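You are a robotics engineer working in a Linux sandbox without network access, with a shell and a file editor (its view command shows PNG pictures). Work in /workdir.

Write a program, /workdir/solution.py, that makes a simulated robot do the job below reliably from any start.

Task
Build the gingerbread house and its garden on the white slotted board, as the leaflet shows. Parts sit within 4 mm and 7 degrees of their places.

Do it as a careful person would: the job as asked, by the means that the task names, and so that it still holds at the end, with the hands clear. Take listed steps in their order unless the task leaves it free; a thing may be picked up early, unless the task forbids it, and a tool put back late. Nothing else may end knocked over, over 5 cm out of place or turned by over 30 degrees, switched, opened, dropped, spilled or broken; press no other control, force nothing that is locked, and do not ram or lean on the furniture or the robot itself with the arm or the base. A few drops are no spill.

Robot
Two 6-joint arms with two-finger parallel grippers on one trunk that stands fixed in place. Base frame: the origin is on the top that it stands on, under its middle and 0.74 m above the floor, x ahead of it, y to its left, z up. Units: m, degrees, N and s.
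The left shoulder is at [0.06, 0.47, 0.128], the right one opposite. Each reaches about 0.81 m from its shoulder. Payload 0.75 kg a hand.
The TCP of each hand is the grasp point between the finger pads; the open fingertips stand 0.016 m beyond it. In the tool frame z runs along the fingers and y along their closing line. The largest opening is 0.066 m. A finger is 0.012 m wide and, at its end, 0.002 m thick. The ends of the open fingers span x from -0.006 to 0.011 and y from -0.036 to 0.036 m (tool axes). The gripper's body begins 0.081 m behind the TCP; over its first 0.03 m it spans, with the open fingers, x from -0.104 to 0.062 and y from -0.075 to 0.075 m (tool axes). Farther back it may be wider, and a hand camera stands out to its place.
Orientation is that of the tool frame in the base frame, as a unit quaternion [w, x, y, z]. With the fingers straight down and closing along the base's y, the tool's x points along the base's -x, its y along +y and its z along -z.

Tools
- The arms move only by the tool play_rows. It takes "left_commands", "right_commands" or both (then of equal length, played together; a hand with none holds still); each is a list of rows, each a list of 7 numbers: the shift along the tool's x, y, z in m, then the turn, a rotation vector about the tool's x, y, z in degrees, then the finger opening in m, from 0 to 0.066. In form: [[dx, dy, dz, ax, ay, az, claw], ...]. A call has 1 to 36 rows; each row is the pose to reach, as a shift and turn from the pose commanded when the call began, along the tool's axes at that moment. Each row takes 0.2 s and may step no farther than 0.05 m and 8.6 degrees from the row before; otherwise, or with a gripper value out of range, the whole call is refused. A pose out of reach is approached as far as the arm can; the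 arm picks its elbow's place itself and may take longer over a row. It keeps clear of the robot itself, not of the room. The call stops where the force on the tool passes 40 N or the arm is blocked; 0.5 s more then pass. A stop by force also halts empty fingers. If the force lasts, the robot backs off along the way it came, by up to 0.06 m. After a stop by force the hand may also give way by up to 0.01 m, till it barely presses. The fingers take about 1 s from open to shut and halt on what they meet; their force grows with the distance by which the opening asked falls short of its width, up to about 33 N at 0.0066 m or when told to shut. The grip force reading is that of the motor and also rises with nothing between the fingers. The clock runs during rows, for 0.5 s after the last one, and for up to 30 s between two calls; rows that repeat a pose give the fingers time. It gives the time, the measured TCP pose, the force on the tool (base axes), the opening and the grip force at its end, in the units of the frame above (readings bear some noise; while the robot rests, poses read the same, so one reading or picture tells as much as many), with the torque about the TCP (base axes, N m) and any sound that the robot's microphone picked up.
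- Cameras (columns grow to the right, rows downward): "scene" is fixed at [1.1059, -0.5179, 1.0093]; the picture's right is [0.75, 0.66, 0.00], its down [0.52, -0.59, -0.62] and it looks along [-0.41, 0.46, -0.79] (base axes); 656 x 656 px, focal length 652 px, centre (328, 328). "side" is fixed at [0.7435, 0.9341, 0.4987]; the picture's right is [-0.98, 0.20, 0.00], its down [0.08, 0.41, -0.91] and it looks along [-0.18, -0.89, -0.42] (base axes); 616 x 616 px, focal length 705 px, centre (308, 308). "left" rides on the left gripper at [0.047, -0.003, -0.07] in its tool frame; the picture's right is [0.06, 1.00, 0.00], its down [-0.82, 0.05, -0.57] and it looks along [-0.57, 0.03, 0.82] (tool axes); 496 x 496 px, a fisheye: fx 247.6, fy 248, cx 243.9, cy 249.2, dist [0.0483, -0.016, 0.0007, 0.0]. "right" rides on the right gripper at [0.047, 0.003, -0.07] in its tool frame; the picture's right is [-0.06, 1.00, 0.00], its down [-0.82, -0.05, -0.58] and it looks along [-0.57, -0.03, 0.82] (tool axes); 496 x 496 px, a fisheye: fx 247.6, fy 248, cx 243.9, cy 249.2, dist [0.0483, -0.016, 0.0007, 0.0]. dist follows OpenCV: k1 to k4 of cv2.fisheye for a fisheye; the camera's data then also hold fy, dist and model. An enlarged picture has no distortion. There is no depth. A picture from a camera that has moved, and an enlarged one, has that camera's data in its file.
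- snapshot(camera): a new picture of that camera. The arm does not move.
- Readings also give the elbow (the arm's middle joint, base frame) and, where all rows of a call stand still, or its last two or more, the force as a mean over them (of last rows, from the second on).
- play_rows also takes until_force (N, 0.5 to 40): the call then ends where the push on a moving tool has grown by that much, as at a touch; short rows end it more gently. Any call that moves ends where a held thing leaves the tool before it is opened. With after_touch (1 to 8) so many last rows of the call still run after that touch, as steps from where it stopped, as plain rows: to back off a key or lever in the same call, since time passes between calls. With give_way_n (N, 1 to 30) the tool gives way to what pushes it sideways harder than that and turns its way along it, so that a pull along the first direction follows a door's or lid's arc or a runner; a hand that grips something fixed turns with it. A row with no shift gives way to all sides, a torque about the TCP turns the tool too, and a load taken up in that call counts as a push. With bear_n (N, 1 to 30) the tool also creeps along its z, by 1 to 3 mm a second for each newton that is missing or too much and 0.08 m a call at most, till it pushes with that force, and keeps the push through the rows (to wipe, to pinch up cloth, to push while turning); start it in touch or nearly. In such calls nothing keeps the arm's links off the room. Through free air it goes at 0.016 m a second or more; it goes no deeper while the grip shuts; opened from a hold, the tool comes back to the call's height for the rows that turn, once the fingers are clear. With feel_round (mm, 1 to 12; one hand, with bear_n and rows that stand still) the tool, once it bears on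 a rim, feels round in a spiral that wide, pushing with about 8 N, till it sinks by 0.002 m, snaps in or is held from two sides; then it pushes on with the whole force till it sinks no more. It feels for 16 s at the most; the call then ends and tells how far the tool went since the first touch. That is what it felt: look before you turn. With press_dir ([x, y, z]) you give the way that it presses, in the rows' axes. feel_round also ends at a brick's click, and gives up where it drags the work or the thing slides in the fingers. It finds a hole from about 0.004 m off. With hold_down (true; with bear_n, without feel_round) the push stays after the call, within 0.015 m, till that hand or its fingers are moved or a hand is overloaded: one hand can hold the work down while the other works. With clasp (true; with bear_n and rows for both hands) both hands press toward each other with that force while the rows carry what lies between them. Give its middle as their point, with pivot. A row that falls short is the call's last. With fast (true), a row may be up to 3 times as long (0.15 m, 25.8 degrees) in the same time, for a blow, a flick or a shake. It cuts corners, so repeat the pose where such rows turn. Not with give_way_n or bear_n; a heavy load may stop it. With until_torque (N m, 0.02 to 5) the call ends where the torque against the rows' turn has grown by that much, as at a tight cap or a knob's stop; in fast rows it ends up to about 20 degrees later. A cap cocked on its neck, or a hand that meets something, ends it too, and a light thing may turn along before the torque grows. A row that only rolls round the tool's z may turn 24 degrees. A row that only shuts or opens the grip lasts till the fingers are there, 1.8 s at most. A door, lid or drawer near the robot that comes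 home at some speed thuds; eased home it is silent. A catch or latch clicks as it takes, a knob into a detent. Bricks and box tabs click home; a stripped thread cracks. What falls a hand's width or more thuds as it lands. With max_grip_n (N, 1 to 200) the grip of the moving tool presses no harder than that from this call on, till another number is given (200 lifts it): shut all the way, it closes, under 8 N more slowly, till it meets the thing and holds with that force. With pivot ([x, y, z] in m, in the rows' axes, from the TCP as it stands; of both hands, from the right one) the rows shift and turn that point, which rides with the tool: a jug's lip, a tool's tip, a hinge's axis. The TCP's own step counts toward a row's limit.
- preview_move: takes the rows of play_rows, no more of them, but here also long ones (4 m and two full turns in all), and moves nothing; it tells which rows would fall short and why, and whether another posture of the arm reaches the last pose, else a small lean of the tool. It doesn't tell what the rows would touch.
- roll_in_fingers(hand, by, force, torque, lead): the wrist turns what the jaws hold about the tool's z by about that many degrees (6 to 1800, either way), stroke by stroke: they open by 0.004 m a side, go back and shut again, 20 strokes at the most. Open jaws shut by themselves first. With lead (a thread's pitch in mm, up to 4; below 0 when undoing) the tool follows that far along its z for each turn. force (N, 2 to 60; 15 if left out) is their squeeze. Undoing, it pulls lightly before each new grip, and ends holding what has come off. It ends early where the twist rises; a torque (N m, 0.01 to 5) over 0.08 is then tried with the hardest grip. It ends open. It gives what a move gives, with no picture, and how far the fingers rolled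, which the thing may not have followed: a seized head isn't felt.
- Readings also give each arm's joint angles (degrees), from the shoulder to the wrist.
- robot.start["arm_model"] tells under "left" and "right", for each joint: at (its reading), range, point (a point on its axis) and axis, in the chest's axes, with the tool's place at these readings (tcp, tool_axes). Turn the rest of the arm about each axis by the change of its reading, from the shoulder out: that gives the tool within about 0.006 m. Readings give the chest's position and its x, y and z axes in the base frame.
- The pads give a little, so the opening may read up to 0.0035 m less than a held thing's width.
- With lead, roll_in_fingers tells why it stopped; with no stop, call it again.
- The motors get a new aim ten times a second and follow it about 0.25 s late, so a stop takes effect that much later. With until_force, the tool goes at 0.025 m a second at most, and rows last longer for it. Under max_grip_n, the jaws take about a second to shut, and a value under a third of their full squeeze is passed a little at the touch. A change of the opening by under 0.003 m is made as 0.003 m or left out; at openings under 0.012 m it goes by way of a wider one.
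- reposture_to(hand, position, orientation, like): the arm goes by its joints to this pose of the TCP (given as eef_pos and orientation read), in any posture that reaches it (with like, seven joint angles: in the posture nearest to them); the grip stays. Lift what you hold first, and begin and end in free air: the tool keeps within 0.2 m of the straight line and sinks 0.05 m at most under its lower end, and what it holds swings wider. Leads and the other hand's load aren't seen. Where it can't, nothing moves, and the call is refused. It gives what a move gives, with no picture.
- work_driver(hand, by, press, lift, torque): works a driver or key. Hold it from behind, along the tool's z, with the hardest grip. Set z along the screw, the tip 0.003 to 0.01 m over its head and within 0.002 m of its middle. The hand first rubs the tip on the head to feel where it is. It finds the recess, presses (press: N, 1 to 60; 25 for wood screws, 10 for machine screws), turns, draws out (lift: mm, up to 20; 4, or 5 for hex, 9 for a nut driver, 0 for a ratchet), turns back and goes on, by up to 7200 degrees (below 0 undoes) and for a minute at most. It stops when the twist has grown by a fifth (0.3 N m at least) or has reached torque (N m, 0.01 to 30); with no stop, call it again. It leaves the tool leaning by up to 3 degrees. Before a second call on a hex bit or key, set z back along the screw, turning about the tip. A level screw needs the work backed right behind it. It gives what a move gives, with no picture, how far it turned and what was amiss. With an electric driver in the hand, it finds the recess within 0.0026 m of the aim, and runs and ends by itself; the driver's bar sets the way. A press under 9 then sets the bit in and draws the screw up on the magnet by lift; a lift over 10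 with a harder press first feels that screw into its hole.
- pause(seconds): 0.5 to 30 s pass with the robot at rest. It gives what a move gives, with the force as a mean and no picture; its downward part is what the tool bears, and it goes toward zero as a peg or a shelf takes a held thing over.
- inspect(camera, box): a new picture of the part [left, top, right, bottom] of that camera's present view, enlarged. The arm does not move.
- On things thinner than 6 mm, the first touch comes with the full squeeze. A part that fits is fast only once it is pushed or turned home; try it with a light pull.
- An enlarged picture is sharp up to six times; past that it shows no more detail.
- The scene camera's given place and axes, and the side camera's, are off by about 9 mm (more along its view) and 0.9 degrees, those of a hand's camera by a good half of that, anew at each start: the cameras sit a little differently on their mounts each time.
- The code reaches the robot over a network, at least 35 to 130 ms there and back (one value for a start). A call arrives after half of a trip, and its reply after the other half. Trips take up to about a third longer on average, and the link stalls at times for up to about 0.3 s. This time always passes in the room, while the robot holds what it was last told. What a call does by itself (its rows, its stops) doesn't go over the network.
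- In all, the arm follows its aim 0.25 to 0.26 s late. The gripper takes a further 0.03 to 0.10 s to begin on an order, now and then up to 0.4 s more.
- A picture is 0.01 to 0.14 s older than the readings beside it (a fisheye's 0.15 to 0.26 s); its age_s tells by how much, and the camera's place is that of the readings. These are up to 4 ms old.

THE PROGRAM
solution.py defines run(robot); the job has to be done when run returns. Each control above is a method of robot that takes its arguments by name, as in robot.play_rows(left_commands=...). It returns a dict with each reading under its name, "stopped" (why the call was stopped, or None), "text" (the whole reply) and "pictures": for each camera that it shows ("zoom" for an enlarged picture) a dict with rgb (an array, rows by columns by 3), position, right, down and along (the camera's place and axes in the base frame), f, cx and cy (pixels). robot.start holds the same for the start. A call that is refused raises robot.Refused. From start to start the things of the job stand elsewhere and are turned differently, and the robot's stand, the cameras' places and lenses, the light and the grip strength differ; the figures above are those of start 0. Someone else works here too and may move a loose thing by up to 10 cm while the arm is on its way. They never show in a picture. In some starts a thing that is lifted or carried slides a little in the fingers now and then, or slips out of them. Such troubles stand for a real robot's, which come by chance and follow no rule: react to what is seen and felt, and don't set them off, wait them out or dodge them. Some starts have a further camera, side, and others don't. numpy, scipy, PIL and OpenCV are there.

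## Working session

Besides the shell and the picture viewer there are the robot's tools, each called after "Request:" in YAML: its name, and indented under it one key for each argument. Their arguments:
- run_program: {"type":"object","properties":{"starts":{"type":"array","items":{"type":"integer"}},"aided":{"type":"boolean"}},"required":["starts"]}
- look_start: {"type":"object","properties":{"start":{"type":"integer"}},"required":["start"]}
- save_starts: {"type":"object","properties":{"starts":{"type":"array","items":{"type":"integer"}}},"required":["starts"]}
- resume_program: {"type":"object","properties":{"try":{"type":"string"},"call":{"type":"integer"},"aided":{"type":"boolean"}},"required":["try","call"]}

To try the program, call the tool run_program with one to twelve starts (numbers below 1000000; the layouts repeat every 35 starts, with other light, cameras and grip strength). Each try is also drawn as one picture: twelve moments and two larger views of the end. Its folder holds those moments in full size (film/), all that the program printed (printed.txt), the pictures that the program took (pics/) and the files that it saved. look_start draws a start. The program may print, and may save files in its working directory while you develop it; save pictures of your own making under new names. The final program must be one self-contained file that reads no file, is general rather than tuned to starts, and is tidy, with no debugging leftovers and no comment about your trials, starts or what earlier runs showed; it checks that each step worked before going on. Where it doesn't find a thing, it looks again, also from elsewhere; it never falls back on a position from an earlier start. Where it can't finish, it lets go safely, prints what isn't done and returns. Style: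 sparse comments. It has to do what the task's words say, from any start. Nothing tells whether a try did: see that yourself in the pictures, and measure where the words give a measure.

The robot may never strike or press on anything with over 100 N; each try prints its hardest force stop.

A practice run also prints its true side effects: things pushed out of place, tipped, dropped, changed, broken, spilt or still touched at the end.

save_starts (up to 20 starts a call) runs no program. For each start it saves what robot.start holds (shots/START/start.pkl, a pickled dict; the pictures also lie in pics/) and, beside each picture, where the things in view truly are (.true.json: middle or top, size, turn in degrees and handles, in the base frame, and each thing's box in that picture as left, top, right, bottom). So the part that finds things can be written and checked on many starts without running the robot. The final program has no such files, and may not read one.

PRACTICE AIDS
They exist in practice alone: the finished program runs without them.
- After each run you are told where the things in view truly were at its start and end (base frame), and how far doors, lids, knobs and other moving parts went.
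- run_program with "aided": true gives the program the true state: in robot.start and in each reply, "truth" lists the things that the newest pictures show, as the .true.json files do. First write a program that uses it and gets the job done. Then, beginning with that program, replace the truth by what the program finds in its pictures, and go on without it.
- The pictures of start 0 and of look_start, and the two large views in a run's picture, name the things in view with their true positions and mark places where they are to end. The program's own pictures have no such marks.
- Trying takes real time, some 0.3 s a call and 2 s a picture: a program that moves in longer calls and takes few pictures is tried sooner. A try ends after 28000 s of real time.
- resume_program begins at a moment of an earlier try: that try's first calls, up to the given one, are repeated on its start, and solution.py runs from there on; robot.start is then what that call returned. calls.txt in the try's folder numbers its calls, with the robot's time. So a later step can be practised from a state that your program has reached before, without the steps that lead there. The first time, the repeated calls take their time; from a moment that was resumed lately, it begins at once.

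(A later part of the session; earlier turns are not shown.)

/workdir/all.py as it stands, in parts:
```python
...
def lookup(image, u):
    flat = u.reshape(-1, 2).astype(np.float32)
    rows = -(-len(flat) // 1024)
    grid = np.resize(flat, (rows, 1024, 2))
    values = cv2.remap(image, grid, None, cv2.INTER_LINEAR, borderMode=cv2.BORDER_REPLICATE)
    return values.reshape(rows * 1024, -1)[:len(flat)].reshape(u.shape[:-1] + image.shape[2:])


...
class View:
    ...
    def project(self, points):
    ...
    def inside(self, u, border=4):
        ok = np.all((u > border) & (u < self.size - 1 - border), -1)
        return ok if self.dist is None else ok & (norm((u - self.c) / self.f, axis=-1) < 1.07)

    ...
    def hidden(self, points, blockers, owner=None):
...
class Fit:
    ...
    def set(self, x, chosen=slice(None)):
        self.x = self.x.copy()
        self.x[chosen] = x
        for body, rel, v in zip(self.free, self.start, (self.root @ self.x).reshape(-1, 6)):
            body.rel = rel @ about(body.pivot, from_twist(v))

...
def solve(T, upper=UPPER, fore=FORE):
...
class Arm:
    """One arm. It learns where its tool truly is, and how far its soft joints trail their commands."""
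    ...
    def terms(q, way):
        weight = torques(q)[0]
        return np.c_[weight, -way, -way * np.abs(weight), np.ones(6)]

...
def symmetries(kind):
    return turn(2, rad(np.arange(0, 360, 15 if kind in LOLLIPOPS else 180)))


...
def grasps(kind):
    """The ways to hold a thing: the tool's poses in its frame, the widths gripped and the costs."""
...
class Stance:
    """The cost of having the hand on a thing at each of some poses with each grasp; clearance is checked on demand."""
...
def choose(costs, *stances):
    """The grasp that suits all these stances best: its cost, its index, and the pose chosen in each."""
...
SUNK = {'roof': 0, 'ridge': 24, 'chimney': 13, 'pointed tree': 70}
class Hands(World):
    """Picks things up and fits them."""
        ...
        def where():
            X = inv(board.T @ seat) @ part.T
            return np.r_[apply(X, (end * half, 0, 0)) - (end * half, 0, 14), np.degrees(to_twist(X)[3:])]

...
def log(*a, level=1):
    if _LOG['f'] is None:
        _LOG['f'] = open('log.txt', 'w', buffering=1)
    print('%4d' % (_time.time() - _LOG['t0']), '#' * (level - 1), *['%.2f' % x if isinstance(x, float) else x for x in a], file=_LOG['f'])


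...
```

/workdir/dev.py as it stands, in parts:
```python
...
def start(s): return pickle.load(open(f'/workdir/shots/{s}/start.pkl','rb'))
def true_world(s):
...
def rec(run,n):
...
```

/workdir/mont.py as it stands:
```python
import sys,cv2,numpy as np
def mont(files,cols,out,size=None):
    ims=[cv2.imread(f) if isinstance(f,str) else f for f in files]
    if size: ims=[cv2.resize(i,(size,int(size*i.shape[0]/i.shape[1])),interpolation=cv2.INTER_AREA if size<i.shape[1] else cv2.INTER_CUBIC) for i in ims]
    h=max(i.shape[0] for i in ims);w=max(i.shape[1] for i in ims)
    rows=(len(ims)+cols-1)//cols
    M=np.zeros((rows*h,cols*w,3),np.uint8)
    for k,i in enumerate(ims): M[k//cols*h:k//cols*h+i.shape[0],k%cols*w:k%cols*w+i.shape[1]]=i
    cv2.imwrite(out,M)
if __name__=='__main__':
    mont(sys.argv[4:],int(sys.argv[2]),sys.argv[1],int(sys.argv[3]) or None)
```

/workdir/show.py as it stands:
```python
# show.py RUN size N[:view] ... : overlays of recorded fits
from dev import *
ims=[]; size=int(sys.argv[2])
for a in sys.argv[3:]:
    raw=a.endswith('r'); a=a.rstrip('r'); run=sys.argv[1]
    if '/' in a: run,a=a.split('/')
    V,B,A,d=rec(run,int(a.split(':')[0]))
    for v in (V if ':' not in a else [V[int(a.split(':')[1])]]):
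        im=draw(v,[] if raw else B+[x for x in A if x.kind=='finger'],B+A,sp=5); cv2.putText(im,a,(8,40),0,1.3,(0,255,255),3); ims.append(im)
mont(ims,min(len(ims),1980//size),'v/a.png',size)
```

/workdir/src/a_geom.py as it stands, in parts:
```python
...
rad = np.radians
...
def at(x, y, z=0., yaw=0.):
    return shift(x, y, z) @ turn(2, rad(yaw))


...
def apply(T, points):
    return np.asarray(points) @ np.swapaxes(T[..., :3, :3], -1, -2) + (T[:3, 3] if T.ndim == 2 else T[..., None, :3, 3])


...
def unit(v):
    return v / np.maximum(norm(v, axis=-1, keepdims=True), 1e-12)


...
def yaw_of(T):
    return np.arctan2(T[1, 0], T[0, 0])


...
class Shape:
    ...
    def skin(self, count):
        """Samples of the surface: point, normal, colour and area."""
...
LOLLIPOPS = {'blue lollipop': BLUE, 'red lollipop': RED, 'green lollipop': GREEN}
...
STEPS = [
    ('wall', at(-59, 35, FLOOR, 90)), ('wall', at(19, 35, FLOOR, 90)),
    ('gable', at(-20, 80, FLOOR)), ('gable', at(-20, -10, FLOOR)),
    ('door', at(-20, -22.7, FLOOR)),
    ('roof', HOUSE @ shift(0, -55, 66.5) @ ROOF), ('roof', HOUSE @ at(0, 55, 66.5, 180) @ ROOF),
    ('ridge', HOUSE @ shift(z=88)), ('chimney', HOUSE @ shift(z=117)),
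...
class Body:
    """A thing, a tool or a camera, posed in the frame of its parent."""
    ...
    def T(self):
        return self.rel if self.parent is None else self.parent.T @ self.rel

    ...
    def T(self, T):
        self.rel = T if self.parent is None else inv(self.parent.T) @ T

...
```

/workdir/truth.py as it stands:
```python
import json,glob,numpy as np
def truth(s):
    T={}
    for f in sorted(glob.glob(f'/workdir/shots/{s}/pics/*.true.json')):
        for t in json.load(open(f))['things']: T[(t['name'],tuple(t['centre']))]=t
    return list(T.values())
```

```bash
cd /workdir; grep -v '#' runs/014_start1/log.txt | cut -c1-200 | sed -n 10,125p
```

```text
  42  base leaflet 0.77 [282.8  13.6   0.    0.    0.    1.1]
  50    observe ['camera'] share 0.89 401 | tool 0.00/0 [-2.7  7.9 -1.9 -0.8  1.9  1.5] | house rack 0.91/145 [ 0.6 -0.9  0.   0.   0.   0.2]
  50  STEP wall 0.00 [ 0.  0. 51.] 0.00
  58    observe ['camera'] share 0.88 728 | tool 0.00/0 [-1.7 -1.3  1.   0.4  0.1  0.1] | wall 0.96/97 [ 0.3 -0.  -0.2 -0.1 -0.1 -0. ]
  60    at grasp [ 0.9  1.  -0.4 -0.2 -0.  -0.3]
  61    gripped 6.50 33.00 [ 0.7  1.   0.4 -0.2 -0.  -0.3]
  81    observe ['camera', 'scene'] share 0.99 1202 | tool 0.00/0 [ 4.6  1.6 -2.9 -0.4 -0.2  0.1] | wall 0.83/206 [ 0.1 -0.6 -1.1 -0.4  0.3 -0.3]
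  81    end -1.00 side 1.00 hover [ 0.   11.76 12.58  0.2  -6.82 -0.65]
  86    above [ 4.36  0.6  -0.2   0.2  -7.16  0.15]
  88    down [ 5.33 -0.39 -6.6  -0.03 -7.27  0.25] [2.8, 2.7, 2.4]
  93    swept [ 3.41 -0.93 -6.03  0.22 -7.16 -0.43] [-6.8, -10.5, -0.4]
  97    to end [ 0.67 -0.33 -9.66 -0.03 -7.16 -0.21] [-9.6, -8.1, -0.2]
 104    pressed [ -0.32  -1.14 -14.55  -0.23   0.23   0.07] [-5.0, -6.1, 7.7]
 113    observe ['camera', 'scene'] share 0.99 1335 | tool 0.00/0 [-0.2 -0.5  1.1 -0.2  0.  -0. ] | wall 0.99/199 [ 0.4  0.1  0.   0.1  0.  -0.1]
 113  RESULT wall True [ 0.5  0.1 -0.5  0.1  0.1 -0.1] 0.99
 113  STEP wall 0.35 [ 0.  0. 51.] 20.00
 122    observe ['camera'] share 0.90 586 | tool 0.00/0 [ 2.4  1.6 -0.6  0.7  0.   0.1] | wall 0.96/71 [ 0.2 -0.6 -0.2 -0.5  0.1 -0.1]
 124    at grasp [ 1.1 -0.3 -0.9  0.2  0.   0.2]
 126    gripped 6.50 33.30 [ 1.3 -0.3 -0.5  0.2  0.   0.2]
 146    observe ['camera', 'scene'] share 0.99 1421 | tool 0.00/0 [-0.7  0.7 -0.3  0.1  0.1  0. ] | wall 0.84/237 [ 0.   0.3 -2.   0.5 -0.  -0.4]
 146    end -1.00 side 1.00 hover [ 3.92 10.37 10.61  0.47 -6.43 -0.66]
 149    above [ 4.01  2.11  1.64 -0.22 -6.65  0.04]
 152    down [ 3.28  2.71 -1.79  0.12 -6.53 -0.03] [-1.6, -2.2, 4.9]
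 156    swept [ 1.89 -0.51 -6.92  0.63 -6.77 -0.45] [-6.4, -13.3, -1.0]
 160    to end [  1.29  -0.42 -11.16   0.43  -7.01  -0.2 ] [-10.2, -13.4, 0.3]
 166    pressed [ -0.35  -1.   -15.63   0.09   0.61   0.26] [1.9, 3.9, 11.4]
 175    observe ['camera', 'scene'] share 0.99 1505 | tool 0.00/0 [-0.3 -0.3  1.1 -0.1 -0.  -0. ] | wall 0.96/209 [-0.   0.6  1.3  0.3 -0.4 -0.1]
 175  RESULT wall True [-0.3 -0.1 -0.5  0.4  0.2  0.2] 0.96
 175  STEP gable 0.02 [ 0.  0. 52.] 0.00
 183    observe ['camera'] share 0.89 647 | tool 0.00/0 [-0.2  0.6 -0.6 -0.  -0.1  0. ] | gable 0.94/134 [ 0.6 -0.5 -0.2 -0.2  0.  -0.1]
 185    at grasp [-0.5  1.  -0.1  0.1  0.  -0.3]
 187    gripped 6.70 33.00 [-0.6  1.3  0.8  0.   0.1 -0.3]
 212    observe ['camera', 'scene'] share 0.96 1023 | tool 0.00/0 [ 0.3 -0.4 -0.4 -0.1  0.  -0. ] | gable 0.83/321 [ 0.  -0.5  0.4 -0.5  0.1  0.4]
 212    end -1.00 side -1.00 hover [  3.07 -12.06  12.91  -0.54  -4.51   0.54]
 216    above [ 2.46 -2.48  2.44  0.36 -4.45 -0.14]
 219    down [ 5.04 -0.11 -6.3   0.19 -4.6  -0.41] [-3.0, -4.2, 1.2]
 223    swept [ 1.8   0.16 -6.77 -0.47 -4.57  0.34] [-7.8, -9.8, -1.8]
 227    to end [  0.81   0.48 -10.18  -0.39  -4.99  -0.15] [-6.2, -13.2, 0.9]
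 233    pressed [  0.01   0.54 -13.39   0.05   0.23   0.23] [4.1, 7.0, 4.2]
 241    observe ['camera', 'scene'] share 0.96 1202 | tool 0.00/0 [ 0.1  0.   0.3  0.   0.1 -0.1] | gable 0.80/268 [-0.1 -0.1 -0.5 -0.2 -0.4 -0.2]
 241  RESULT gable True [ 0.   0.6  0.1 -0.1 -0.2  0. ] 0.80
 242  STEP gable 0.36 [ 0.  0. 52.] 20.00
 248    observe ['camera'] share 0.91 338 | tool 0.00/0 [ 0.2  0.1 -0.5 -0.1 -0.  -0.1] | gable 0.89/129 [-0.3 -0.1 -0.2  0.2 -0.2  0. ]
 251    at grasp [ 1.  -0.3 -0.3 -0.  -0.1  0.2]
 253    gripped 6.70 33.30 [ 0.6 -0.6  1.   0.3 -0.2  0.2]
 284    observe ['camera', 'scene'] share 0.96 912 | tool 0.00/0 [ 0.3  0.3  0.8  0.  -0.   0.1] | gable 0.88/293 [-0.9 -0.7 -0.7 -0.5 -0.1  0.5]
 284    end -1.00 side 1.00 hover [ 3.33  7.39  9.56 -1.06 -5.03  0.32]
 288    above [ 2.52  2.08  1.3  -0.23 -4.91  0.28]
 290    down [-0.16  3.09 -1.83  0.45 -3.93  0.31] [5.7, 4.6, 8.9]
 293    swept [ 2.7  -1.63 -3.93  0.43 -4.27  0.21] [10.1, 7.9, -2.7]
 297    to end [ -1.12  -0.48 -10.9    0.17  -4.69   0.16] [-9.8, -12.3, -0.8]
 302    pressed [ -2.01  -0.1  -15.     0.29   0.37   0.28] [-1.0, -1.2, 8.8]
 309    observe ['camera', 'scene'] share 0.95 1053 | tool 0.00/0 [ 0.4 -0.3 -0.2 -0.  -0.2  0. ] | gable 0.89/217 [ 0.9 -1.  -0.9 -0.9  0.1 -0.3]
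 309  RESULT gable True [-1.1 -0.6  0.3 -0.6  0.5  0.1] 0.89
 320    observe ['camera'] share 0.82 638 | tool 0.00/0 [12.1 -7.2  2.2 -0.4  1.2  0.6]
 320  STEP notched tree 0.28 [ 0.   0.  42.5] 0.00
 329    observe ['camera'] share 0.94 436 | tool 0.00/0 [-2.7  2.9 -0.8  0.7  0.6 -0.1] | notched tree 0.94/94 [-0.4 -0.1  0.1 -0.2  0.3 -0.2]
 332    at grasp [ 0.4  0.   0.8 -0.1 -0.1  0.2]
 334    gripped 7.20 32.60 [ 0.5  0.7  2.  -0.2 -0.5  0.6]
 348    observe ['camera', 'scene'] share 0.89 1092 | tool 0.00/0 [-0.3  0.8  1.5 -0.3  0.   0.1] | notched tree 0.80/250 [-0.1  0.3  2.3 -0.3 -0.7  1.2]
 348    end -1.00 side 1.00 hover [ 2.95 10.59 14.19 -0.13 -9.75  1.19]
 353    above [ 3.26  1.6   1.56 -0.   -8.88  0.1 ]
 355    down [ 3.18  1.48  0.28  0.08 -8.8   0.1 ] [1.2, -1.9, 9.8]
 358    swept [ 2.49 -1.05 -3.24  0.16 -8.89 -0.07] [-7.3, 7.7, -0.3]
 362    to end [ 0.98 -0.86 -8.2   0.23 -9.3   0.34] [-8.6, 12.0, 2.0]
 371    pressed [ -0.5   -1.06 -12.56  -0.03   0.42  -0.06] [0.7, -0.5, 14.4]
 379    observe ['camera', 'scene'] share 0.91 1233 | tool 0.00/0 [-0.2 -0.   0.3  0.1 -0.  -0.1] | notched tree 0.81/224 [ 0.1  0.6 -0.9 -0.1 -0.2 -0.5]
 379  RESULT notched tree True [-0.2 -0.3  0.6  0.1  0.3 -0.5] 0.81
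 379  STEP snowman 0.13 [ 0.  0. 48.] 10.00
 385    observe ['camera'] share 0.87 364 | tool 0.00/0 [ 1.1 -2.2  0.8 -0.2 -0.  -0. ] | snowman 0.71/45 [ 0.6  0.5 -0.   0.8 -0.1 -0. ]
 387    at grasp [-2.9  0.   1.5 -0.1 -0.1 -0.1]
 389    gripped 7.00 32.90 [-2.8 -0.   2.  -0.1 -0.1 -0.1]
 405    observe ['camera', 'scene'] share 0.90 1388 | tool 0.00/0 [ 0.3  0.4 -0.2  0.1  0.1 -0. ] | snowman 0.39/136 [-0.8 -0.4  1.1 -0.5 -2.  -0. ]
 405    end -1.00 side 1.00 hover [  4.58   7.35  14.17  -0.71 -11.14  -0.11]
 408    above [ 4.37  0.26  2.94  0.04 -9.09 -0.04]
 410    down [ 4.21 -0.22 -2.48 -0.02 -8.84  0.11] [2.5, -1.7, 7.2]
 414    swept [ 1.6  -1.71 -2.88  0.18 -9.09 -0.22] [-10.2, 7.1, 1.3]
 417    to end [-0.1  -1.98 -8.57  0.29 -9.5   0.25] [-8.7, 9.5, 1.6]
 422    pressed [ -1.86  -2.14 -12.9   -0.47   0.71  -0.07] [1.4, -2.0, 13.3]
 428    observe ['camera', 'scene'] share 0.93 1637 | tool 0.00/0 [-0.1  0.1  0.3  0.1 -0.1  0.1] | snowman 0.15/127 [-0.1  0.3 -0.7  2.7  0.3 -0.4]
 428  RESULT snowman True [-1.7 -2.1  2.4 -0.4  0.6 -0.1] 0.15
 428  STEP man 1.04 [ 6.   0.  45.2] 20.00
 433    observe ['camera'] share 0.95 437 | tool 0.00/0 [ 0.3 -0.1 -0.5  0.   0.2  0.1] | man 0.81/56 [ 0.  -0.  -0.   0.2 -0.  -0. ]
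 434    at grasp [-0.8  0.3 -0.2 -0.1  0.2 -0. ]
 435    gripped 7.00 33.10 [-0.8  0.1  0.1 -0.1  0.2 -0. ]
 456    observe ['camera', 'scene'] share 0.89 1453 | tool 0.00/0 [-0.7  0.2 -0.3  0.   0.   0. ] | man 0.70/162 [ 0.3  0.9 -8.7  0.8 -2.5  0.7]
 456    end -1.00 side -1.00 hover [  4.63  -8.66   6.67   0.41 -11.45   0.72]
 459    above [ 2.63 -3.43  4.46 -0.35 -8.97  0.46]
 462    down [ 1.16 -0.31 -2.74  0.13 -8.59 -0.16] [1.0, -1.6, 2.1]
 464    swept [ 3.63  0.82 -3.41 -0.25 -8.72  0.48] [11.4, -8.9, -0.8]
 468    to end [ 1.31 -0.32 -8.46  0.2  -9.4   0.4 ] [-10.6, 12.0, 0.2]
 475    pressed [ -0.75  -1.02 -13.48   0.04   0.6    0.43] [-0.1, 1.1, 12.2]
 482    observe ['camera', 'scene'] share 0.86 1691 | tool 0.00/0 [-0.1  0.2  0.9 -0.   0.   0. ] | man 0.87/146 [-0.   0.1 -0.7 -0.4  0.3  0. ]
 482  RESULT man True [-0.8 -0.8 -0.2 -0.4  0.8  0.5] 0.87
 482  STEP fence 0.44 [ 0.  0. 27.] 20.00
 487    observe ['camera'] share 0.95 431 | tool 0.00/0 [ 0.8 -0.4 -0.8 -0.1 -0.1 -0. ] | fence 0.93/42 [-0.2 -0.2  0.   0.4 -0.1 -0. ]
 488    at grasp [ 0.  -0.3  0.  -0.   0.1  0.3]
 489    gripped 6.50 33.20 [-0.1 -0.1  0.9  0.   0.1  0.1]
 499    observe ['camera', 'scene'] share 0.84 1257 | tool 0.00/0 [-0.3 -0.   0.1  0.  -0.1 -0. ] | fence 0.85/122 [ 1.   0.9  0.7  1.3 -1.7 -0.3]
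 499    end -1.00 side 1.00 hover [ 3.6   9.4  15.65  1.36 -9.69 -0.15]
 501    above [ 2.16  1.29  1.12 -0.23 -7.76  0.14]
 503    down [ 2.89  1.07 -1.56  0.04 -7.69  0.25] [0.1, 0.3, 2.9]
 506    swept [ 1.74 -0.45 -4.1   0.22 -7.94 -0.1 ] [-11.1, 5.9, 0.3]
 509    to end [ 1.47 -0.24 -8.29  0.52 -8.13 -0.24] [-13.7, 11.7, 1.8]
 515    pressed [  0.3   -0.67 -13.06  -0.03   0.34  -0.27] [1.9, -1.3, 10.9]
 520    observe ['camera', 'scene'] share 0.85 1380 | tool 0.00/0 [-0.1 -0.   0.3  0.1 -0.1 -0.1] | fence 0.96/141 [-1.5 -0.9 -1.4 -0.1  0.9  0.5]
 521  RESULT fence True [-0.8 -0.6 -0.2 -0.   1.3  0.2] 0.96
```

View /workdir/runs/014_start1/film.png

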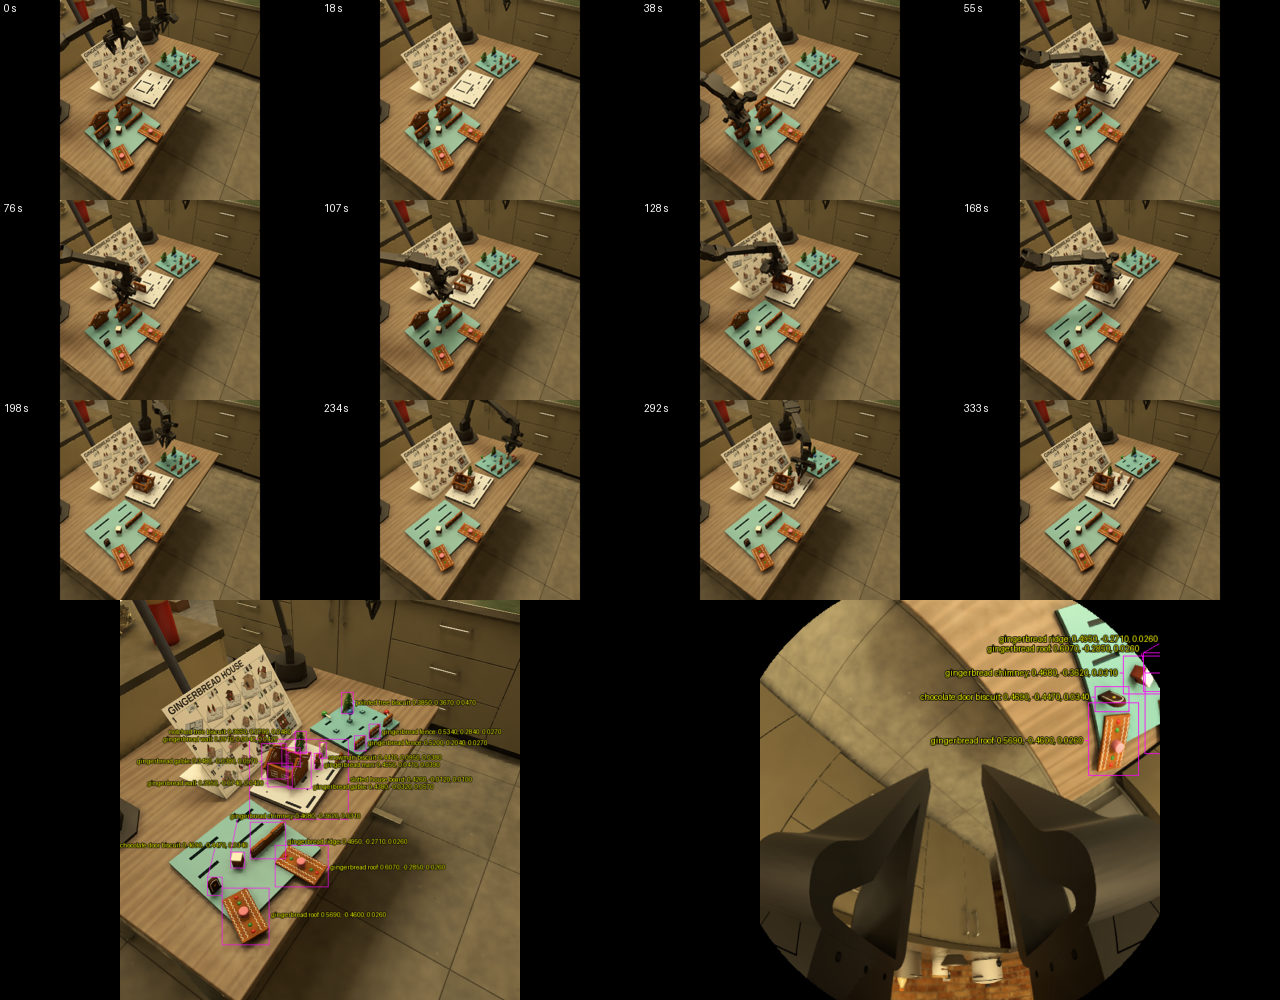

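```bash
cd /workdir && grep -E 'STEP|RESULT|scene.\] |swept|pressed' runs/014_start4/log.txt | cut -c1-200 | sed -n 3,125p
```

```text
  44  STEP wall 0.49 [-6.  0. 51.] 20.00
  80    observe ['camera', 'scene'] share 0.98 1347 | tool 0.00/0 [-3.6 -0.8  0.3  0.5 -0.1  0. ] | garden rack 0.67/12 [-1.2 -1.5  0.   0.   0.   0. ] | camera 0.00/0 [-1.2  0.6 -0.5  0.   0.   0. ] 
  92    swept [-1.6   1.65 -4.82 -0.44  6.58  0.4 ] [-6.5, -9.7, -1.0]
 103    pressed [  1.32   2.39 -12.8   -0.08  -0.63   0.16] [-1.4, -1.0, 12.8]
 112    observe ['camera', 'scene'] share 0.90 1349 | tool 0.00/0 [ 0.2  0.4 -0.   0.  -0.  -0.1] | wall 0.89/197 [-0.4 -1.3 -0.1 -0.2  0.4  0. ]
 112  RESULT wall True [ 0.9  0.6  1.  -0.4 -0.2  0.3] 0.89
 116  STEP wall inf [-36.   0.  66.] 50.00
 116  STEP gable 0.35 [ 0.  0. 52.] 20.00
 158    observe ['camera', 'scene'] share 0.93 1048 | tool 0.00/0 [-0.7 -1.2 -0.7 -0.   0.4  0.1] | gable 0.81/342 [-1.3 -1.3 -0.3 -0.2 -0.5 -0.7]
 169    swept [-1.22 -0.32 -4.99  0.29  4.57  0.05] [-6.1, -5.7, -0.9]
 179    pressed [  0.69  -1.25 -13.77  -0.09  -0.61  -0.15] [-0.4, -0.8, 13.3]
 187    observe ['camera', 'scene'] share 0.90 1123 | tool 0.00/0 [-0.2 -0.3 -0.2 -0.2  0.  -0.1] | gable 0.81/252 [ 1.8 -0.5  1.2 -0.2  0.  -0.1]
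 187  RESULT gable True [ 2.4 -1.6  1.  -0.3 -0.6 -0.2] 0.81
 187  STEP gable 0.69 [-6.  0. 52.] 20.00
 231    observe ['camera', 'scene'] share 0.89 1242 | tool 0.00/0 [-0.1 -1.   1.4 -0.  -0.2  0.1] | gable 0.81/356 [ 0.8 -1.9  0.3 -0.6  0.5 -0.3]
 241    swept [ 3.83 -0.69 -3.9   0.33 -4.18 -0.26] [12.5, 10.0, -0.7]
 250    pressed [  0.16   0.58 -13.88   0.56   0.35  -0.13] [7.7, 7.7, 4.5]
 259    observe ['camera', 'scene'] share 0.89 1436 | tool 0.00/0 [ 0.1 -0.1  0.3 -0.2  0.  -0.1] | gable 0.84/282 [-0.7 -0.  -0.8 -0.3  0.2  0. ]
 259  RESULT gable True [-0.5  0.6 -1.   0.3  0.5 -0.1] 0.84
 274  STEP notched tree 0.28 [ 0.   0.  42.5] 0.00
 299    observe ['camera', 'scene'] share 0.93 794 | tool 0.00/0 [-0.5  2.  -0.7  0.   0.  -0.1] | notched tree 0.78/257 [ 1.   0.1  0.7  0.9 -0.   0.1]
 308    swept [ 1.38 -0.22 -3.96  0.29 -9.17 -0.2 ] [-11.2, 11.5, 0.5]
 318    pressed [  0.32  -0.85 -13.78   0.09   0.05   0.21] [1.7, -1.6, 14.2]
 325    observe ['camera', 'scene'] share 0.95 1021 | tool 0.00/0 [ 0.3  0.   0.7 -0.1 -0.1  0. ] | notched tree 0.85/233 [-0.1  0.4 -0.5 -0.3 -0.   0. ]
 325  RESULT notched tree True [ 0.4 -0.5  0.5 -0.1 -0.   0.3] 0.85
 325  STEP snowman 0.37 [ 0.  0. 48.] 20.00
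 361    observe ['camera', 'scene'] share 0.88 975 | tool 0.00/0 [-0.3 -2.5 -0.2  0.1  0.3  0. ] | snowman 0.12/113 [-1.4 -0.5 -0.3 -0.4  0.2  0.1]
 371    swept [-1.88  2.22 -3.39 -0.08  8.77 -0.02] [-13.2, 10.2, 0.6]
 384    pressed [  2.88   1.95 -13.44  -0.03  -0.68   0.24] [2.7, -2.5, 11.9]
 392    observe ['camera', 'scene'] share 0.90 963 | tool 0.00/0 [ 0.2  0.2 -0.3  0.1 -0.   0.1] | snowman 0.22/69 [-0.3  1.2 -2.5  1.7  0.8 -2.8]
 392  RESULT snowman True [ 2.9  2.   0.8  0.1 -0.8  0.3] 0.22
 392  STEP man 1.24 [ 0.   0.  45.2] 30.00
 423    observe ['camera', 'scene'] share 0.90 822 | tool 0.00/0 [-0.7  0.8  0.3 -0.  -0.1 -0.1] | man 0.83/91 [-1.2 -0.2  0.   0.5  1.2  0. ]
 432    swept [ 3.41  1.46 -3.55 -0.23 -8.94 -0.06] [15.8, -12.8, 0.4]
 442    pressed [ -1.16  -0.46 -14.39  -0.04   0.57   0.19] [2.6, -1.1, 9.2]
 448    observe ['camera', 'scene'] share 0.85 863 | tool 0.00/0 [-0.2 -0.7  0.2 -0.1  0.1  0.1] | man 0.86/75 [ 1.2  0.2 -1.3  0.5 -1.1 -0. ]
 448  RESULT man True [ 0.1 -0.1 -1.5  0.4 -0.5  0.2] 0.86
 448  STEP fence 1.62 [ 6.  0. 32.] 40.00
 463    observe ['camera', 'scene'] share 0.84 616 | tool 0.00/0 [ 0.1 -0.1 -0.  -0.1  0.1 -0.1] | fence 0.74/39 [-0.3 -0.4 -0.7  0.5  1.3  1. ]
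 470    swept [ 1.64 -0.74 -5.21  0.45 -7.96 -0.16] [-15.3, 9.0, 0.6]
 479    pressed [ -1.55  -1.22 -14.25   0.05   0.53  -0.14] [2.1, -0.2, 9.0]
 486    observe ['camera', 'scene'] share 0.79 833 | tool 0.00/0 [-0.6  0.4  0.2  0.  -0.  -0.1] | fence 0.88/62 [ 1.   1.4 -0.2  0.8 -0.9 -0.4]
 486  RESULT fence True [-0.4  0.3 -0.4  1.2 -0.4 -0.3] 0.88
```

```bash
cd /workdir && cat > lagfit.py <<'EOF'
from dev import *
D=[]
for f in sorted(sum([glob.glob(f'runs/{r}*/log.txt') for r in sys.argv[1:]],[])):
    for l in open(f):
        if ' LAG ' in l:
            t=l.split('LAG')[1].split(); D.append((f+t[0],np.array(t[1:-1],float).reshape(6,6),t[-1]=='True'))
print(len(D))
for j in range(6):
    print('joint',j)
    for key in sorted(set(d[0] for d in D)):
        X=[];y=[]
        for k,(st,aim,cmd,q,slid,way),held in D:
            if k==key and slid[j]>.6: X.append(Arm.terms(rad(aim),way)[j]); y.append(q[j]-cmd[j])
        if len(y)<10: continue
        X=np.array(X);y=np.array(y); c=np.linalg.solve(X.T@X+np.diag([1e-5,0,1e-4,1e-3]),X.T@y)
        print('  ',key[5:].replace('/log.txt',' '),len(y),c,'rms %.2f'%np.std(y-X@c),'tau',np.percentile(X[:,0],[10,90]))
EOF
python lagfit.py 014
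```

```text
136
joint 0
   014_start1 left 21 [ 0.    0.27  0.   -0.04] rms 0.16 tau [0. 0.]
   014_start1 right 15 [ 0.    0.36  0.   -0.02] rms 0.11 tau [0. 0.]
   014_start4 left 21 [0.   0.33 0.   0.02] rms 0.13 tau [0. 0.]
   014_start4 right 18 [ 0.    0.27  0.   -0.03] rms 0.09 tau [0. 0.]
joint 1
   014_start1 left 30 [ 2.26  0.69  0.03 -0.31] rms 0.16 tau [0.45 0.71]
   014_start1 right 32 [ 1.41 -0.17  1.53  0.25] rms 0.27 tau [0.42 0.75]
   014_start4 left 33 [ 2.27  0.53  0.35 -0.26] rms 0.18 tau [0.58 0.79]
   014_start4 right 25 [ 2.13  0.03  1.13 -0.19] rms 0.12 tau [0.4  0.72]
joint 2
   014_start1 left 34 [-8.69  1.66 -4.08  3.36] rms 0.35 tau [0.3  0.33]
   014_start1 right 32 [ 4.62 -0.99  4.57 -0.9 ] rms 0.45 tau [0.29 0.34]
   014_start4 left 30 [-1.18  3.31 -8.88  0.92] rms 0.31 tau [0.31 0.34]
   014_start4 right 22 [ 2.38  0.45  0.34 -0.13] rms 0.22 tau [0.29 0.34]
joint 3
   014_start1 left 17 [1.62 0.09 3.22 0.06] rms 0.14 tau [-0.01  0.01]
   014_start4 left 13 [13.72 -0.01  1.07 -0.11] rms 0.09 tau [0.   0.03]
   014_start4 right 12 [ 6.68  0.14 -0.13 -0.02] rms 0.10 tau [-0.02  0.02]
joint 4
   014_start1 left 35 [ 5.32  0.08  0.54 -0.07] rms 0.27 tau [-0.01  0.01]
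   014_start1 right 35 [ 9.5   0.07 -2.27  0.01] rms 0.28 tau [-0.01  0.02]
   014_start4 left 34 [-3.22  0.06  0.85  0.06] rms 0.23 tau [-0.01  0.01]
   014_start4 right 27 [ 0.35  0.15 -6.71 -0.  ] rms 0.15 tau [-0.01  0.02]
joint 5
   014_start1 left 19 [11.66  0.32 -1.2   0.02] rms 0.21 tau [-0.  0.]
   014_start1 right 16 [-12.5    0.26   1.22   0.04] rms 0.22 tau [-0.  0.]
   014_start4 left 19 [-3.99  0.28 -0.17  0.01] rms 0.20 tau [-0.  0.]
   014_start4 right 22 [8.41 0.31 0.35 0.06] rms 0.20 tau [-0.  0.]
```

```bash
cd /workdir && grep -A1 -E 'observe.*snowman' runs/014_start1/log.txt | grep record; grep -A1 -E 'observe.*snowman' runs/014_start4/log.txt | grep record; python show.py 014_start1 490 21:0 21:1 22:0 22:1 014_start4/18:0 014_start4/18:1 014_start4/19:0 014_start4/19:1
```

```text
 385 #   record 20
 405 #   record 21
 428 #   record 22
 332 #   record 17
 361 #   record 18
 392 #   record 19
```

View /workdir/v/a.png

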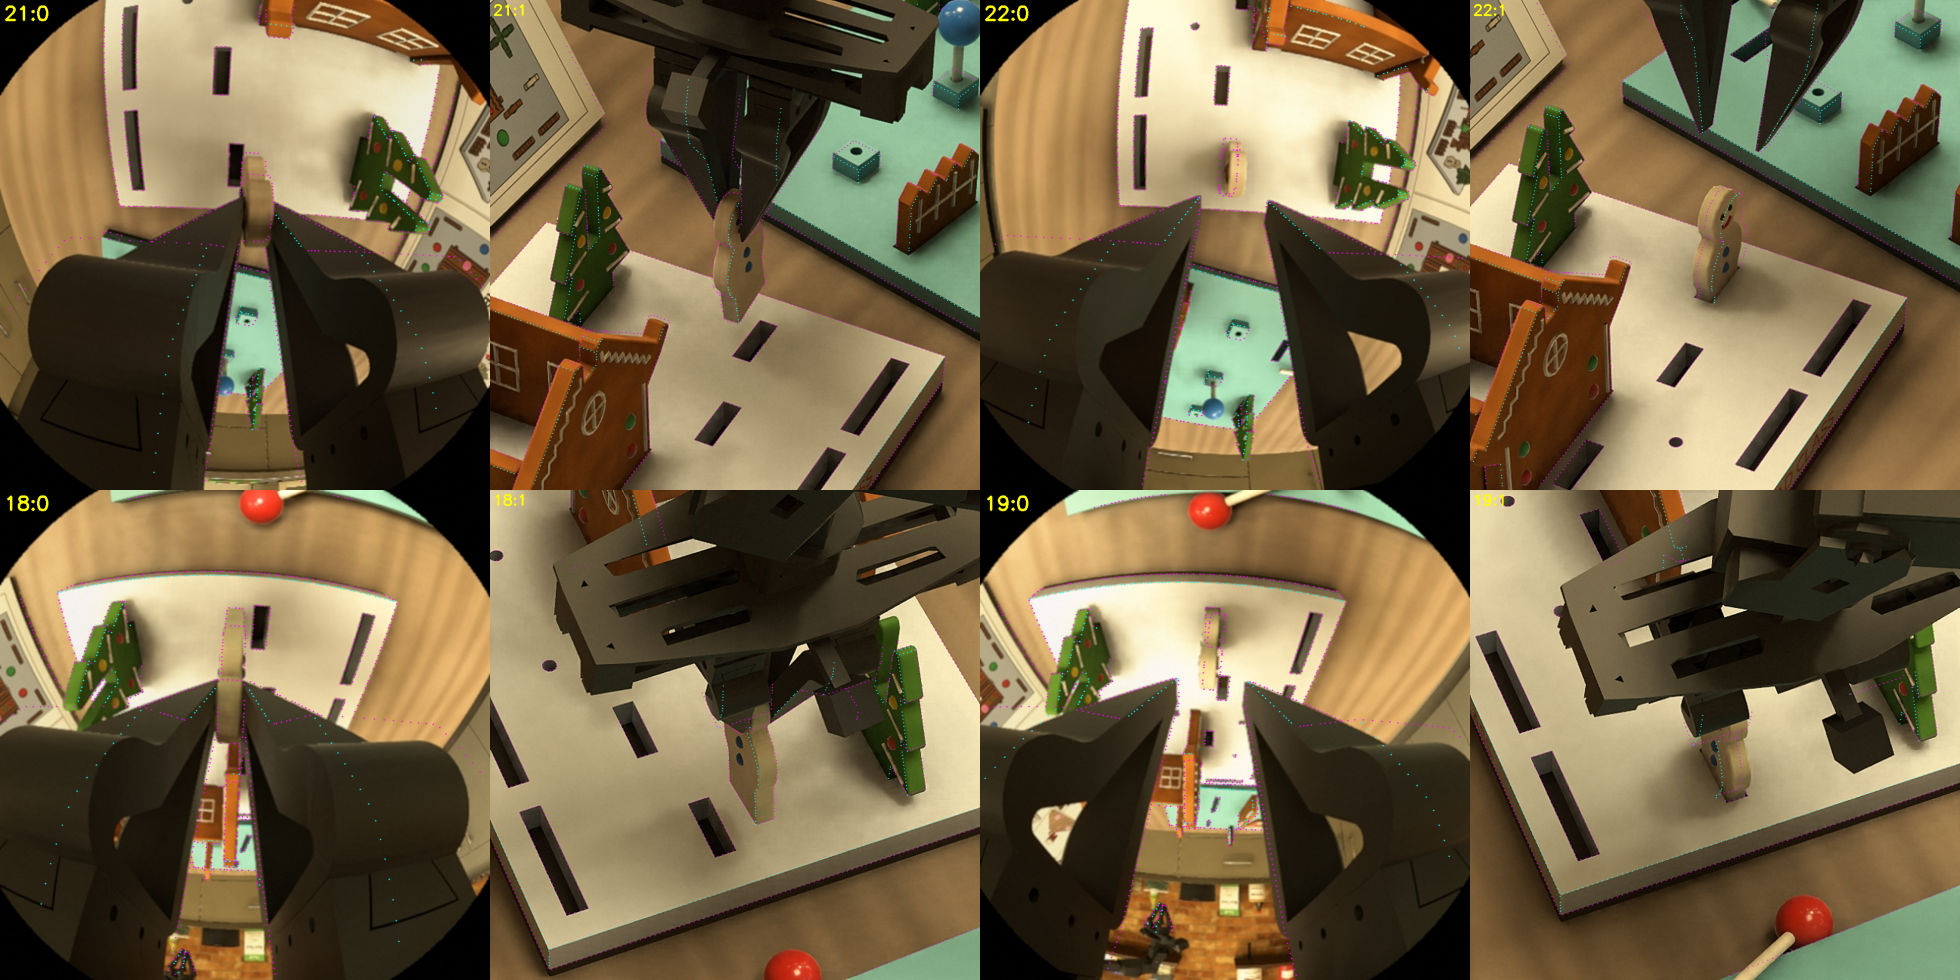

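```bash
cd /workdir && cat > t15.py <<'EOF'
from dev import *
def feats(v,b,blk):
    s=b.shape.skin(600); p=apply(b.T,s[:,:3]+s[:,3:6]*.8); n=s[:,3:6]@b.T[:3,:3].T
    ok=(np.sum(n*unit(v.camera.T[:3,3]-p),1)>.4)&v.inside(v.project(p))&~v.hidden(p,blk,b)
    if ok.sum()<10: return None
    L=np.log(lookup(v.rgb,v.project(p[ok]))+6); F=np.c_[L[:,0]-L[:,1],L[:,2]-L[:,1],L.mean(1)]
    return np.median(F,0)
for run,ns in (('014_start1',(2,20,21,22,25)),('014_start4',(2,17,18,19,22)),('013',(2,)),('012_start15',(7,)),('012_start21',(7,))):
  for n in ns:
    V,B,A,d=rec(run,n)
    for i,v in enumerate(V):
        sn=[b for b in B if b.kind=='snowman'][0]; bo=[b for b in B if b.kind=='board'][0]
        f=feats(v,sn,B+A)
        if f is not None: print(run,n,i,v.dist is not None,f,feats(v,bo,B+A))
EOF
python t15.py
```

```text
014_start1 2 0 False [ 0.09 -0.43  4.44] [ 0.06 -0.21  5.44]
014_start1 2 1 False [ 0.09 -0.42  4.44] [ 0.07 -0.22  5.43]
014_start1 20 0 True [ 0.1  -0.37  5.23] None
014_start1 21 0 True [ 0.23 -0.47  4.71] [ 0.09 -0.24  5.2 ]
014_start1 21 1 False [ 0.22 -0.43  4.58] [ 0.11 -0.28  4.98]
014_start1 22 0 True [ 0.18 -0.4   4.98] [ 0.06 -0.2   5.42]
014_start1 22 1 False [ 0.19 -0.42  4.57] [ 0.09 -0.24  5.19]
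014_start1 25 0 True [ 0.19 -0.43  5.02] [ 0.07 -0.22  5.38]
014_start1 25 1 False [ 0.21 -0.45  4.77] [ 0.1  -0.25  5.09]
014_start4 2 0 False [ 0.03 -0.31  5.36] [ 0.01 -0.19  5.49]
014_start4 2 1 False [ 0.14 -0.38  5.23] [ 0.06 -0.23  5.41]
014_start4 17 0 True [ 0.08 -0.39  5.2 ] None
014_start4 18 0 True [ 0.14 -0.46  4.93] [ 0.09 -0.25  5.29]
014_start4 18 1 False [ 0.15 -0.46  4.66] [ 0.1  -0.28  5.  ]
014_start4 19 0 True [ 0.15 -0.43  5.  ] [ 0.05 -0.18  5.44]
014_start4 19 1 False [ 0.18 -0.48  4.47] [ 0.09 -0.26  5.  ]
014_start4 22 0 True [ 0.18 -0.42  5.17] [ 0.01 -0.13  5.52]
014_start4 22 1 False [ 0.19 -0.47  4.7 ] [ 0.08 -0.26  5.12]
013 2 0 False [ 0.06 -0.41  4.37] [ 0.03 -0.17  5.48]
013 2 1 False [ 0.08 -0.42  4.38] [ 0.04 -0.19  5.46]
012_start15 7 0 False [ 0.08 -0.37  4.96] [ 0.03 -0.23  5.25]
012_start15 7 1 False [ 0.11 -0.42  4.92] [ 0.04 -0.24  5.17]
012_start15 7 4 True [ 0.03 -0.36  5.17] [ 0.08 -0.41  4.15]
012_start15 7 5 True [ 0.02 -0.34  5.26] [-0.01 -0.08  5.53]
012_start15 7 6 True [ 0.06 -0.37  5.17] [ 0.2  -0.52  3.44]
012_start15 7 7 True [ 0.22 -0.55  3.19] [ 0.07 -0.16  5.17]
012_start21 7 0 False [ 0.06 -0.38  4.26] [ 0.04 -0.17  5.32]
012_start21 7 1 False [ 0.05 -0.38  4.2 ] [ 0.04 -0.17  5.3 ]
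012_start21 7 4 True [ 0.08 -0.33  5.25] [ 0.05 -0.18  4.9 ]
012_start21 7 5 True [ 0.01 -0.33  5.21] [ 0.05 -0.19  5.47]
012_start21 7 6 True [ 0.05 -0.28  5.24] [-0.03 -0.01  5.55]
```

```bash
cd /workdir && cat > t16.py <<'EOF'
from dev import *
class R:
    class Refused(Exception): pass
R.start=start(1); w=Hands(R)
def costs(arm,x,y,yaw,steps):
    board=Body('board',at(x,y,0,yaw)); half=np.abs(board.T[0,:2])@[135,100]
    B=[board,Body('leaflet',at(min(300,x-half-15),0))]+[Body(k,board.T@S) for k,S in STEPS[:steps[0]]]; out=[]
    for i in steps:
        k,S=STEPS[i]; tools,widths,c=grasps(k)
        if k in LOLLIPOPS or k=='chimney': c=np.where(-tools[:,2,2]>.6,c,np.inf)
        out.append((choose(c,Stance(arm,board.T@S@symmetries(k),tools,widths,B,SUNK.get(k,14)+25))[0],i)); B.append(Body(k,board.T@S))
    return '%4.1f:%-2d'%max(out)
name=sys.argv[1]; steps,ys=((range(9),(-80,-130,-180,-230)) if name=='right' else (range(9,20),(80,130,180,230)))
for yaw in (0,80,100,180,270):
    print('yaw',yaw,' | '.join(' '.join(costs(w.arms[name],x,y,yaw,steps) for y in ys) for x in (440,480,520)),flush=True)
EOF
(python t16.py right > /tmp/r.txt & python t16.py left > /tmp/l.txt; wait); cat /tmp/r.txt /tmp/l.txt; python - <<'EOF'
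import os; os.chdir('/workdir')
from dev import *
for s in range(35):
    B=true_world(s); print(s,*[np.r_[b.T[:2,3],np.degrees(yaw_of(b.T))].round().astype(int) for b in B if b.parent is None],end=' ; ' if s%3<2 else '\n')
EOF
```

```text
yaw 0  2.3:7   2.3:4   2.3:4   2.3:4  |  2.9:7   2.3:4   2.3:4   2.3:4  |  inf:5   3.1:7   2.3:7   2.3:4 
yaw 80  inf:4   4.9:4   2.6:4   2.3:4  |  inf:4   inf:4   6.2:4   3.7:4  |  inf:4   inf:4   inf:4   inf:4 
yaw 100  inf:4   8.7:4   5.1:4   2.8:4  |  inf:4   inf:4   inf:4   6.0:4  |  inf:4   inf:4   inf:4   inf:4 
yaw 180  inf:4   inf:4   4.0:4   2.3:4  |  inf:4   inf:4   inf:4   3.5:4  |  inf:6   inf:4   inf:4   inf:4 
yaw 270  3.0:7   2.3:4   2.3:4   2.3:4  |  5.0:6   2.6:7   2.3:4   2.3:4  |  inf:6   5.5:2   3.5:2   2.3:4 
yaw 0  inf:19  7.8:12  3.1:12  2.6:10 |  inf:19  inf:15  7.7:12  3.6:12 |  inf:19  inf:19  inf:12  8.1:12
yaw 80  inf:17  inf:17  4.3:14  2.6:10 |  inf:17  inf:17  inf:17  4.5:14 |  inf:19  inf:19  inf:17  inf:17
yaw 100  inf:17  inf:16  4.1:16  2.6:10 |  inf:17  inf:17 10.7:17  5.1:14 |  inf:17  inf:17  inf:17  inf:17
yaw 180  inf:13  9.2:13  4.0:13  2.6:10 |  inf:13  inf:13  inf:13  inf:13 |  inf:16  inf:16  inf:13  inf:13
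yaw 270  inf:10  inf:9   3.0:10  2.6:10 |  inf:10  inf:9   inf:9   2.9:10 |  inf:12  inf:9   inf:9   inf:9 
0 [554  58 -12] [ 552 -268    5] [491 365 -12] ; 1 [426 -12  94] [ 468 -333   -8] [454 299 -10] ; 2 [480 -29  94] [ 515 -331    2] [520 280   0]
3 [515 -19  92] [ 503 -333    4] [503 294  -1] ; 4 [460 -23  87] [ 517 -338   -7] [520 280   0] ; 5 [530  40  90] [ 508 -268    5] [520 330   0]
6 [521 -18  90] [ 520 -315    0] [543 278  -7] ; 7 [524  43  -8] [ 527 -268    1] [487 370 -10] ; 8 [465  -5  90] [ 469 -325    2] [495 277   1]
9 [530  40  90] [ 522 -265    1] [520 330   0] ; 10 [500  21  10] [ 528 -270   -4] [524 335  10] ; 11 [531   2  91] [ 484 -315    1] [457 322   1]
12 [511  44  87] [ 543 -280    9] [520 330   0] ; 13 [ 454  -16 -176] [ 454 -326   -5] [466 303  -1] ; 14 [512  39 -92] [ 491 -268    4] [486 350 -12]
15 [ 519    2 -168] [ 518 -318    5] [520 280   0] ; 16 [539  49  87] [ 536 -270    2] [520 330   0] ; 17 [530  40  90] [ 520 -265    0] [520 330   0]
18 [488  -1  94] [ 470 -315    0] [470 280   0] ; 19 [ 456  -22 -166] [ 504 -327   -2] [464 279  -1] ; 20 [ 499   26 -167] [ 496 -263   -3] [507 318  -8]
21 [453  -2  91] [ 476 -320    3] [472 275  -2] ; 22 [493  29   9] [ 511 -270    1] [514 336   4] ; 23 [479 -32  91] [ 510 -329    1] [519 278 -15]
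24 [ 490   61 -172] [ 537 -274    7] [520 330   0] ; 25 [505  33  87] [ 507 -273    4] [512 363   1] ; 26 [ 495   19 -179] [ 505 -316    2] [501 306  -3]
27 [530  40  90] [ 539 -264    1] [479 362  -1] ; 28 [ 519   35 -101] [ 510 -280    2] [534 365 -17] ; 29 [480 -10  90] [ 466 -317    2] [491 279  -1]
30 [533  27  88] [ 509 -279   -2] [508 341   4] ; 31 [489  -7 -87] [ 486 -339   -6] [470 306   0] ; 32 [532 -18 170] [ 532 -343  -10] [520 280   0]
33 [516  64   3] [ 519 -277   -3] [537 345  -8] ; 34 [507  45  90] [ 470 -265    0] [470 364  -2] ; 
```

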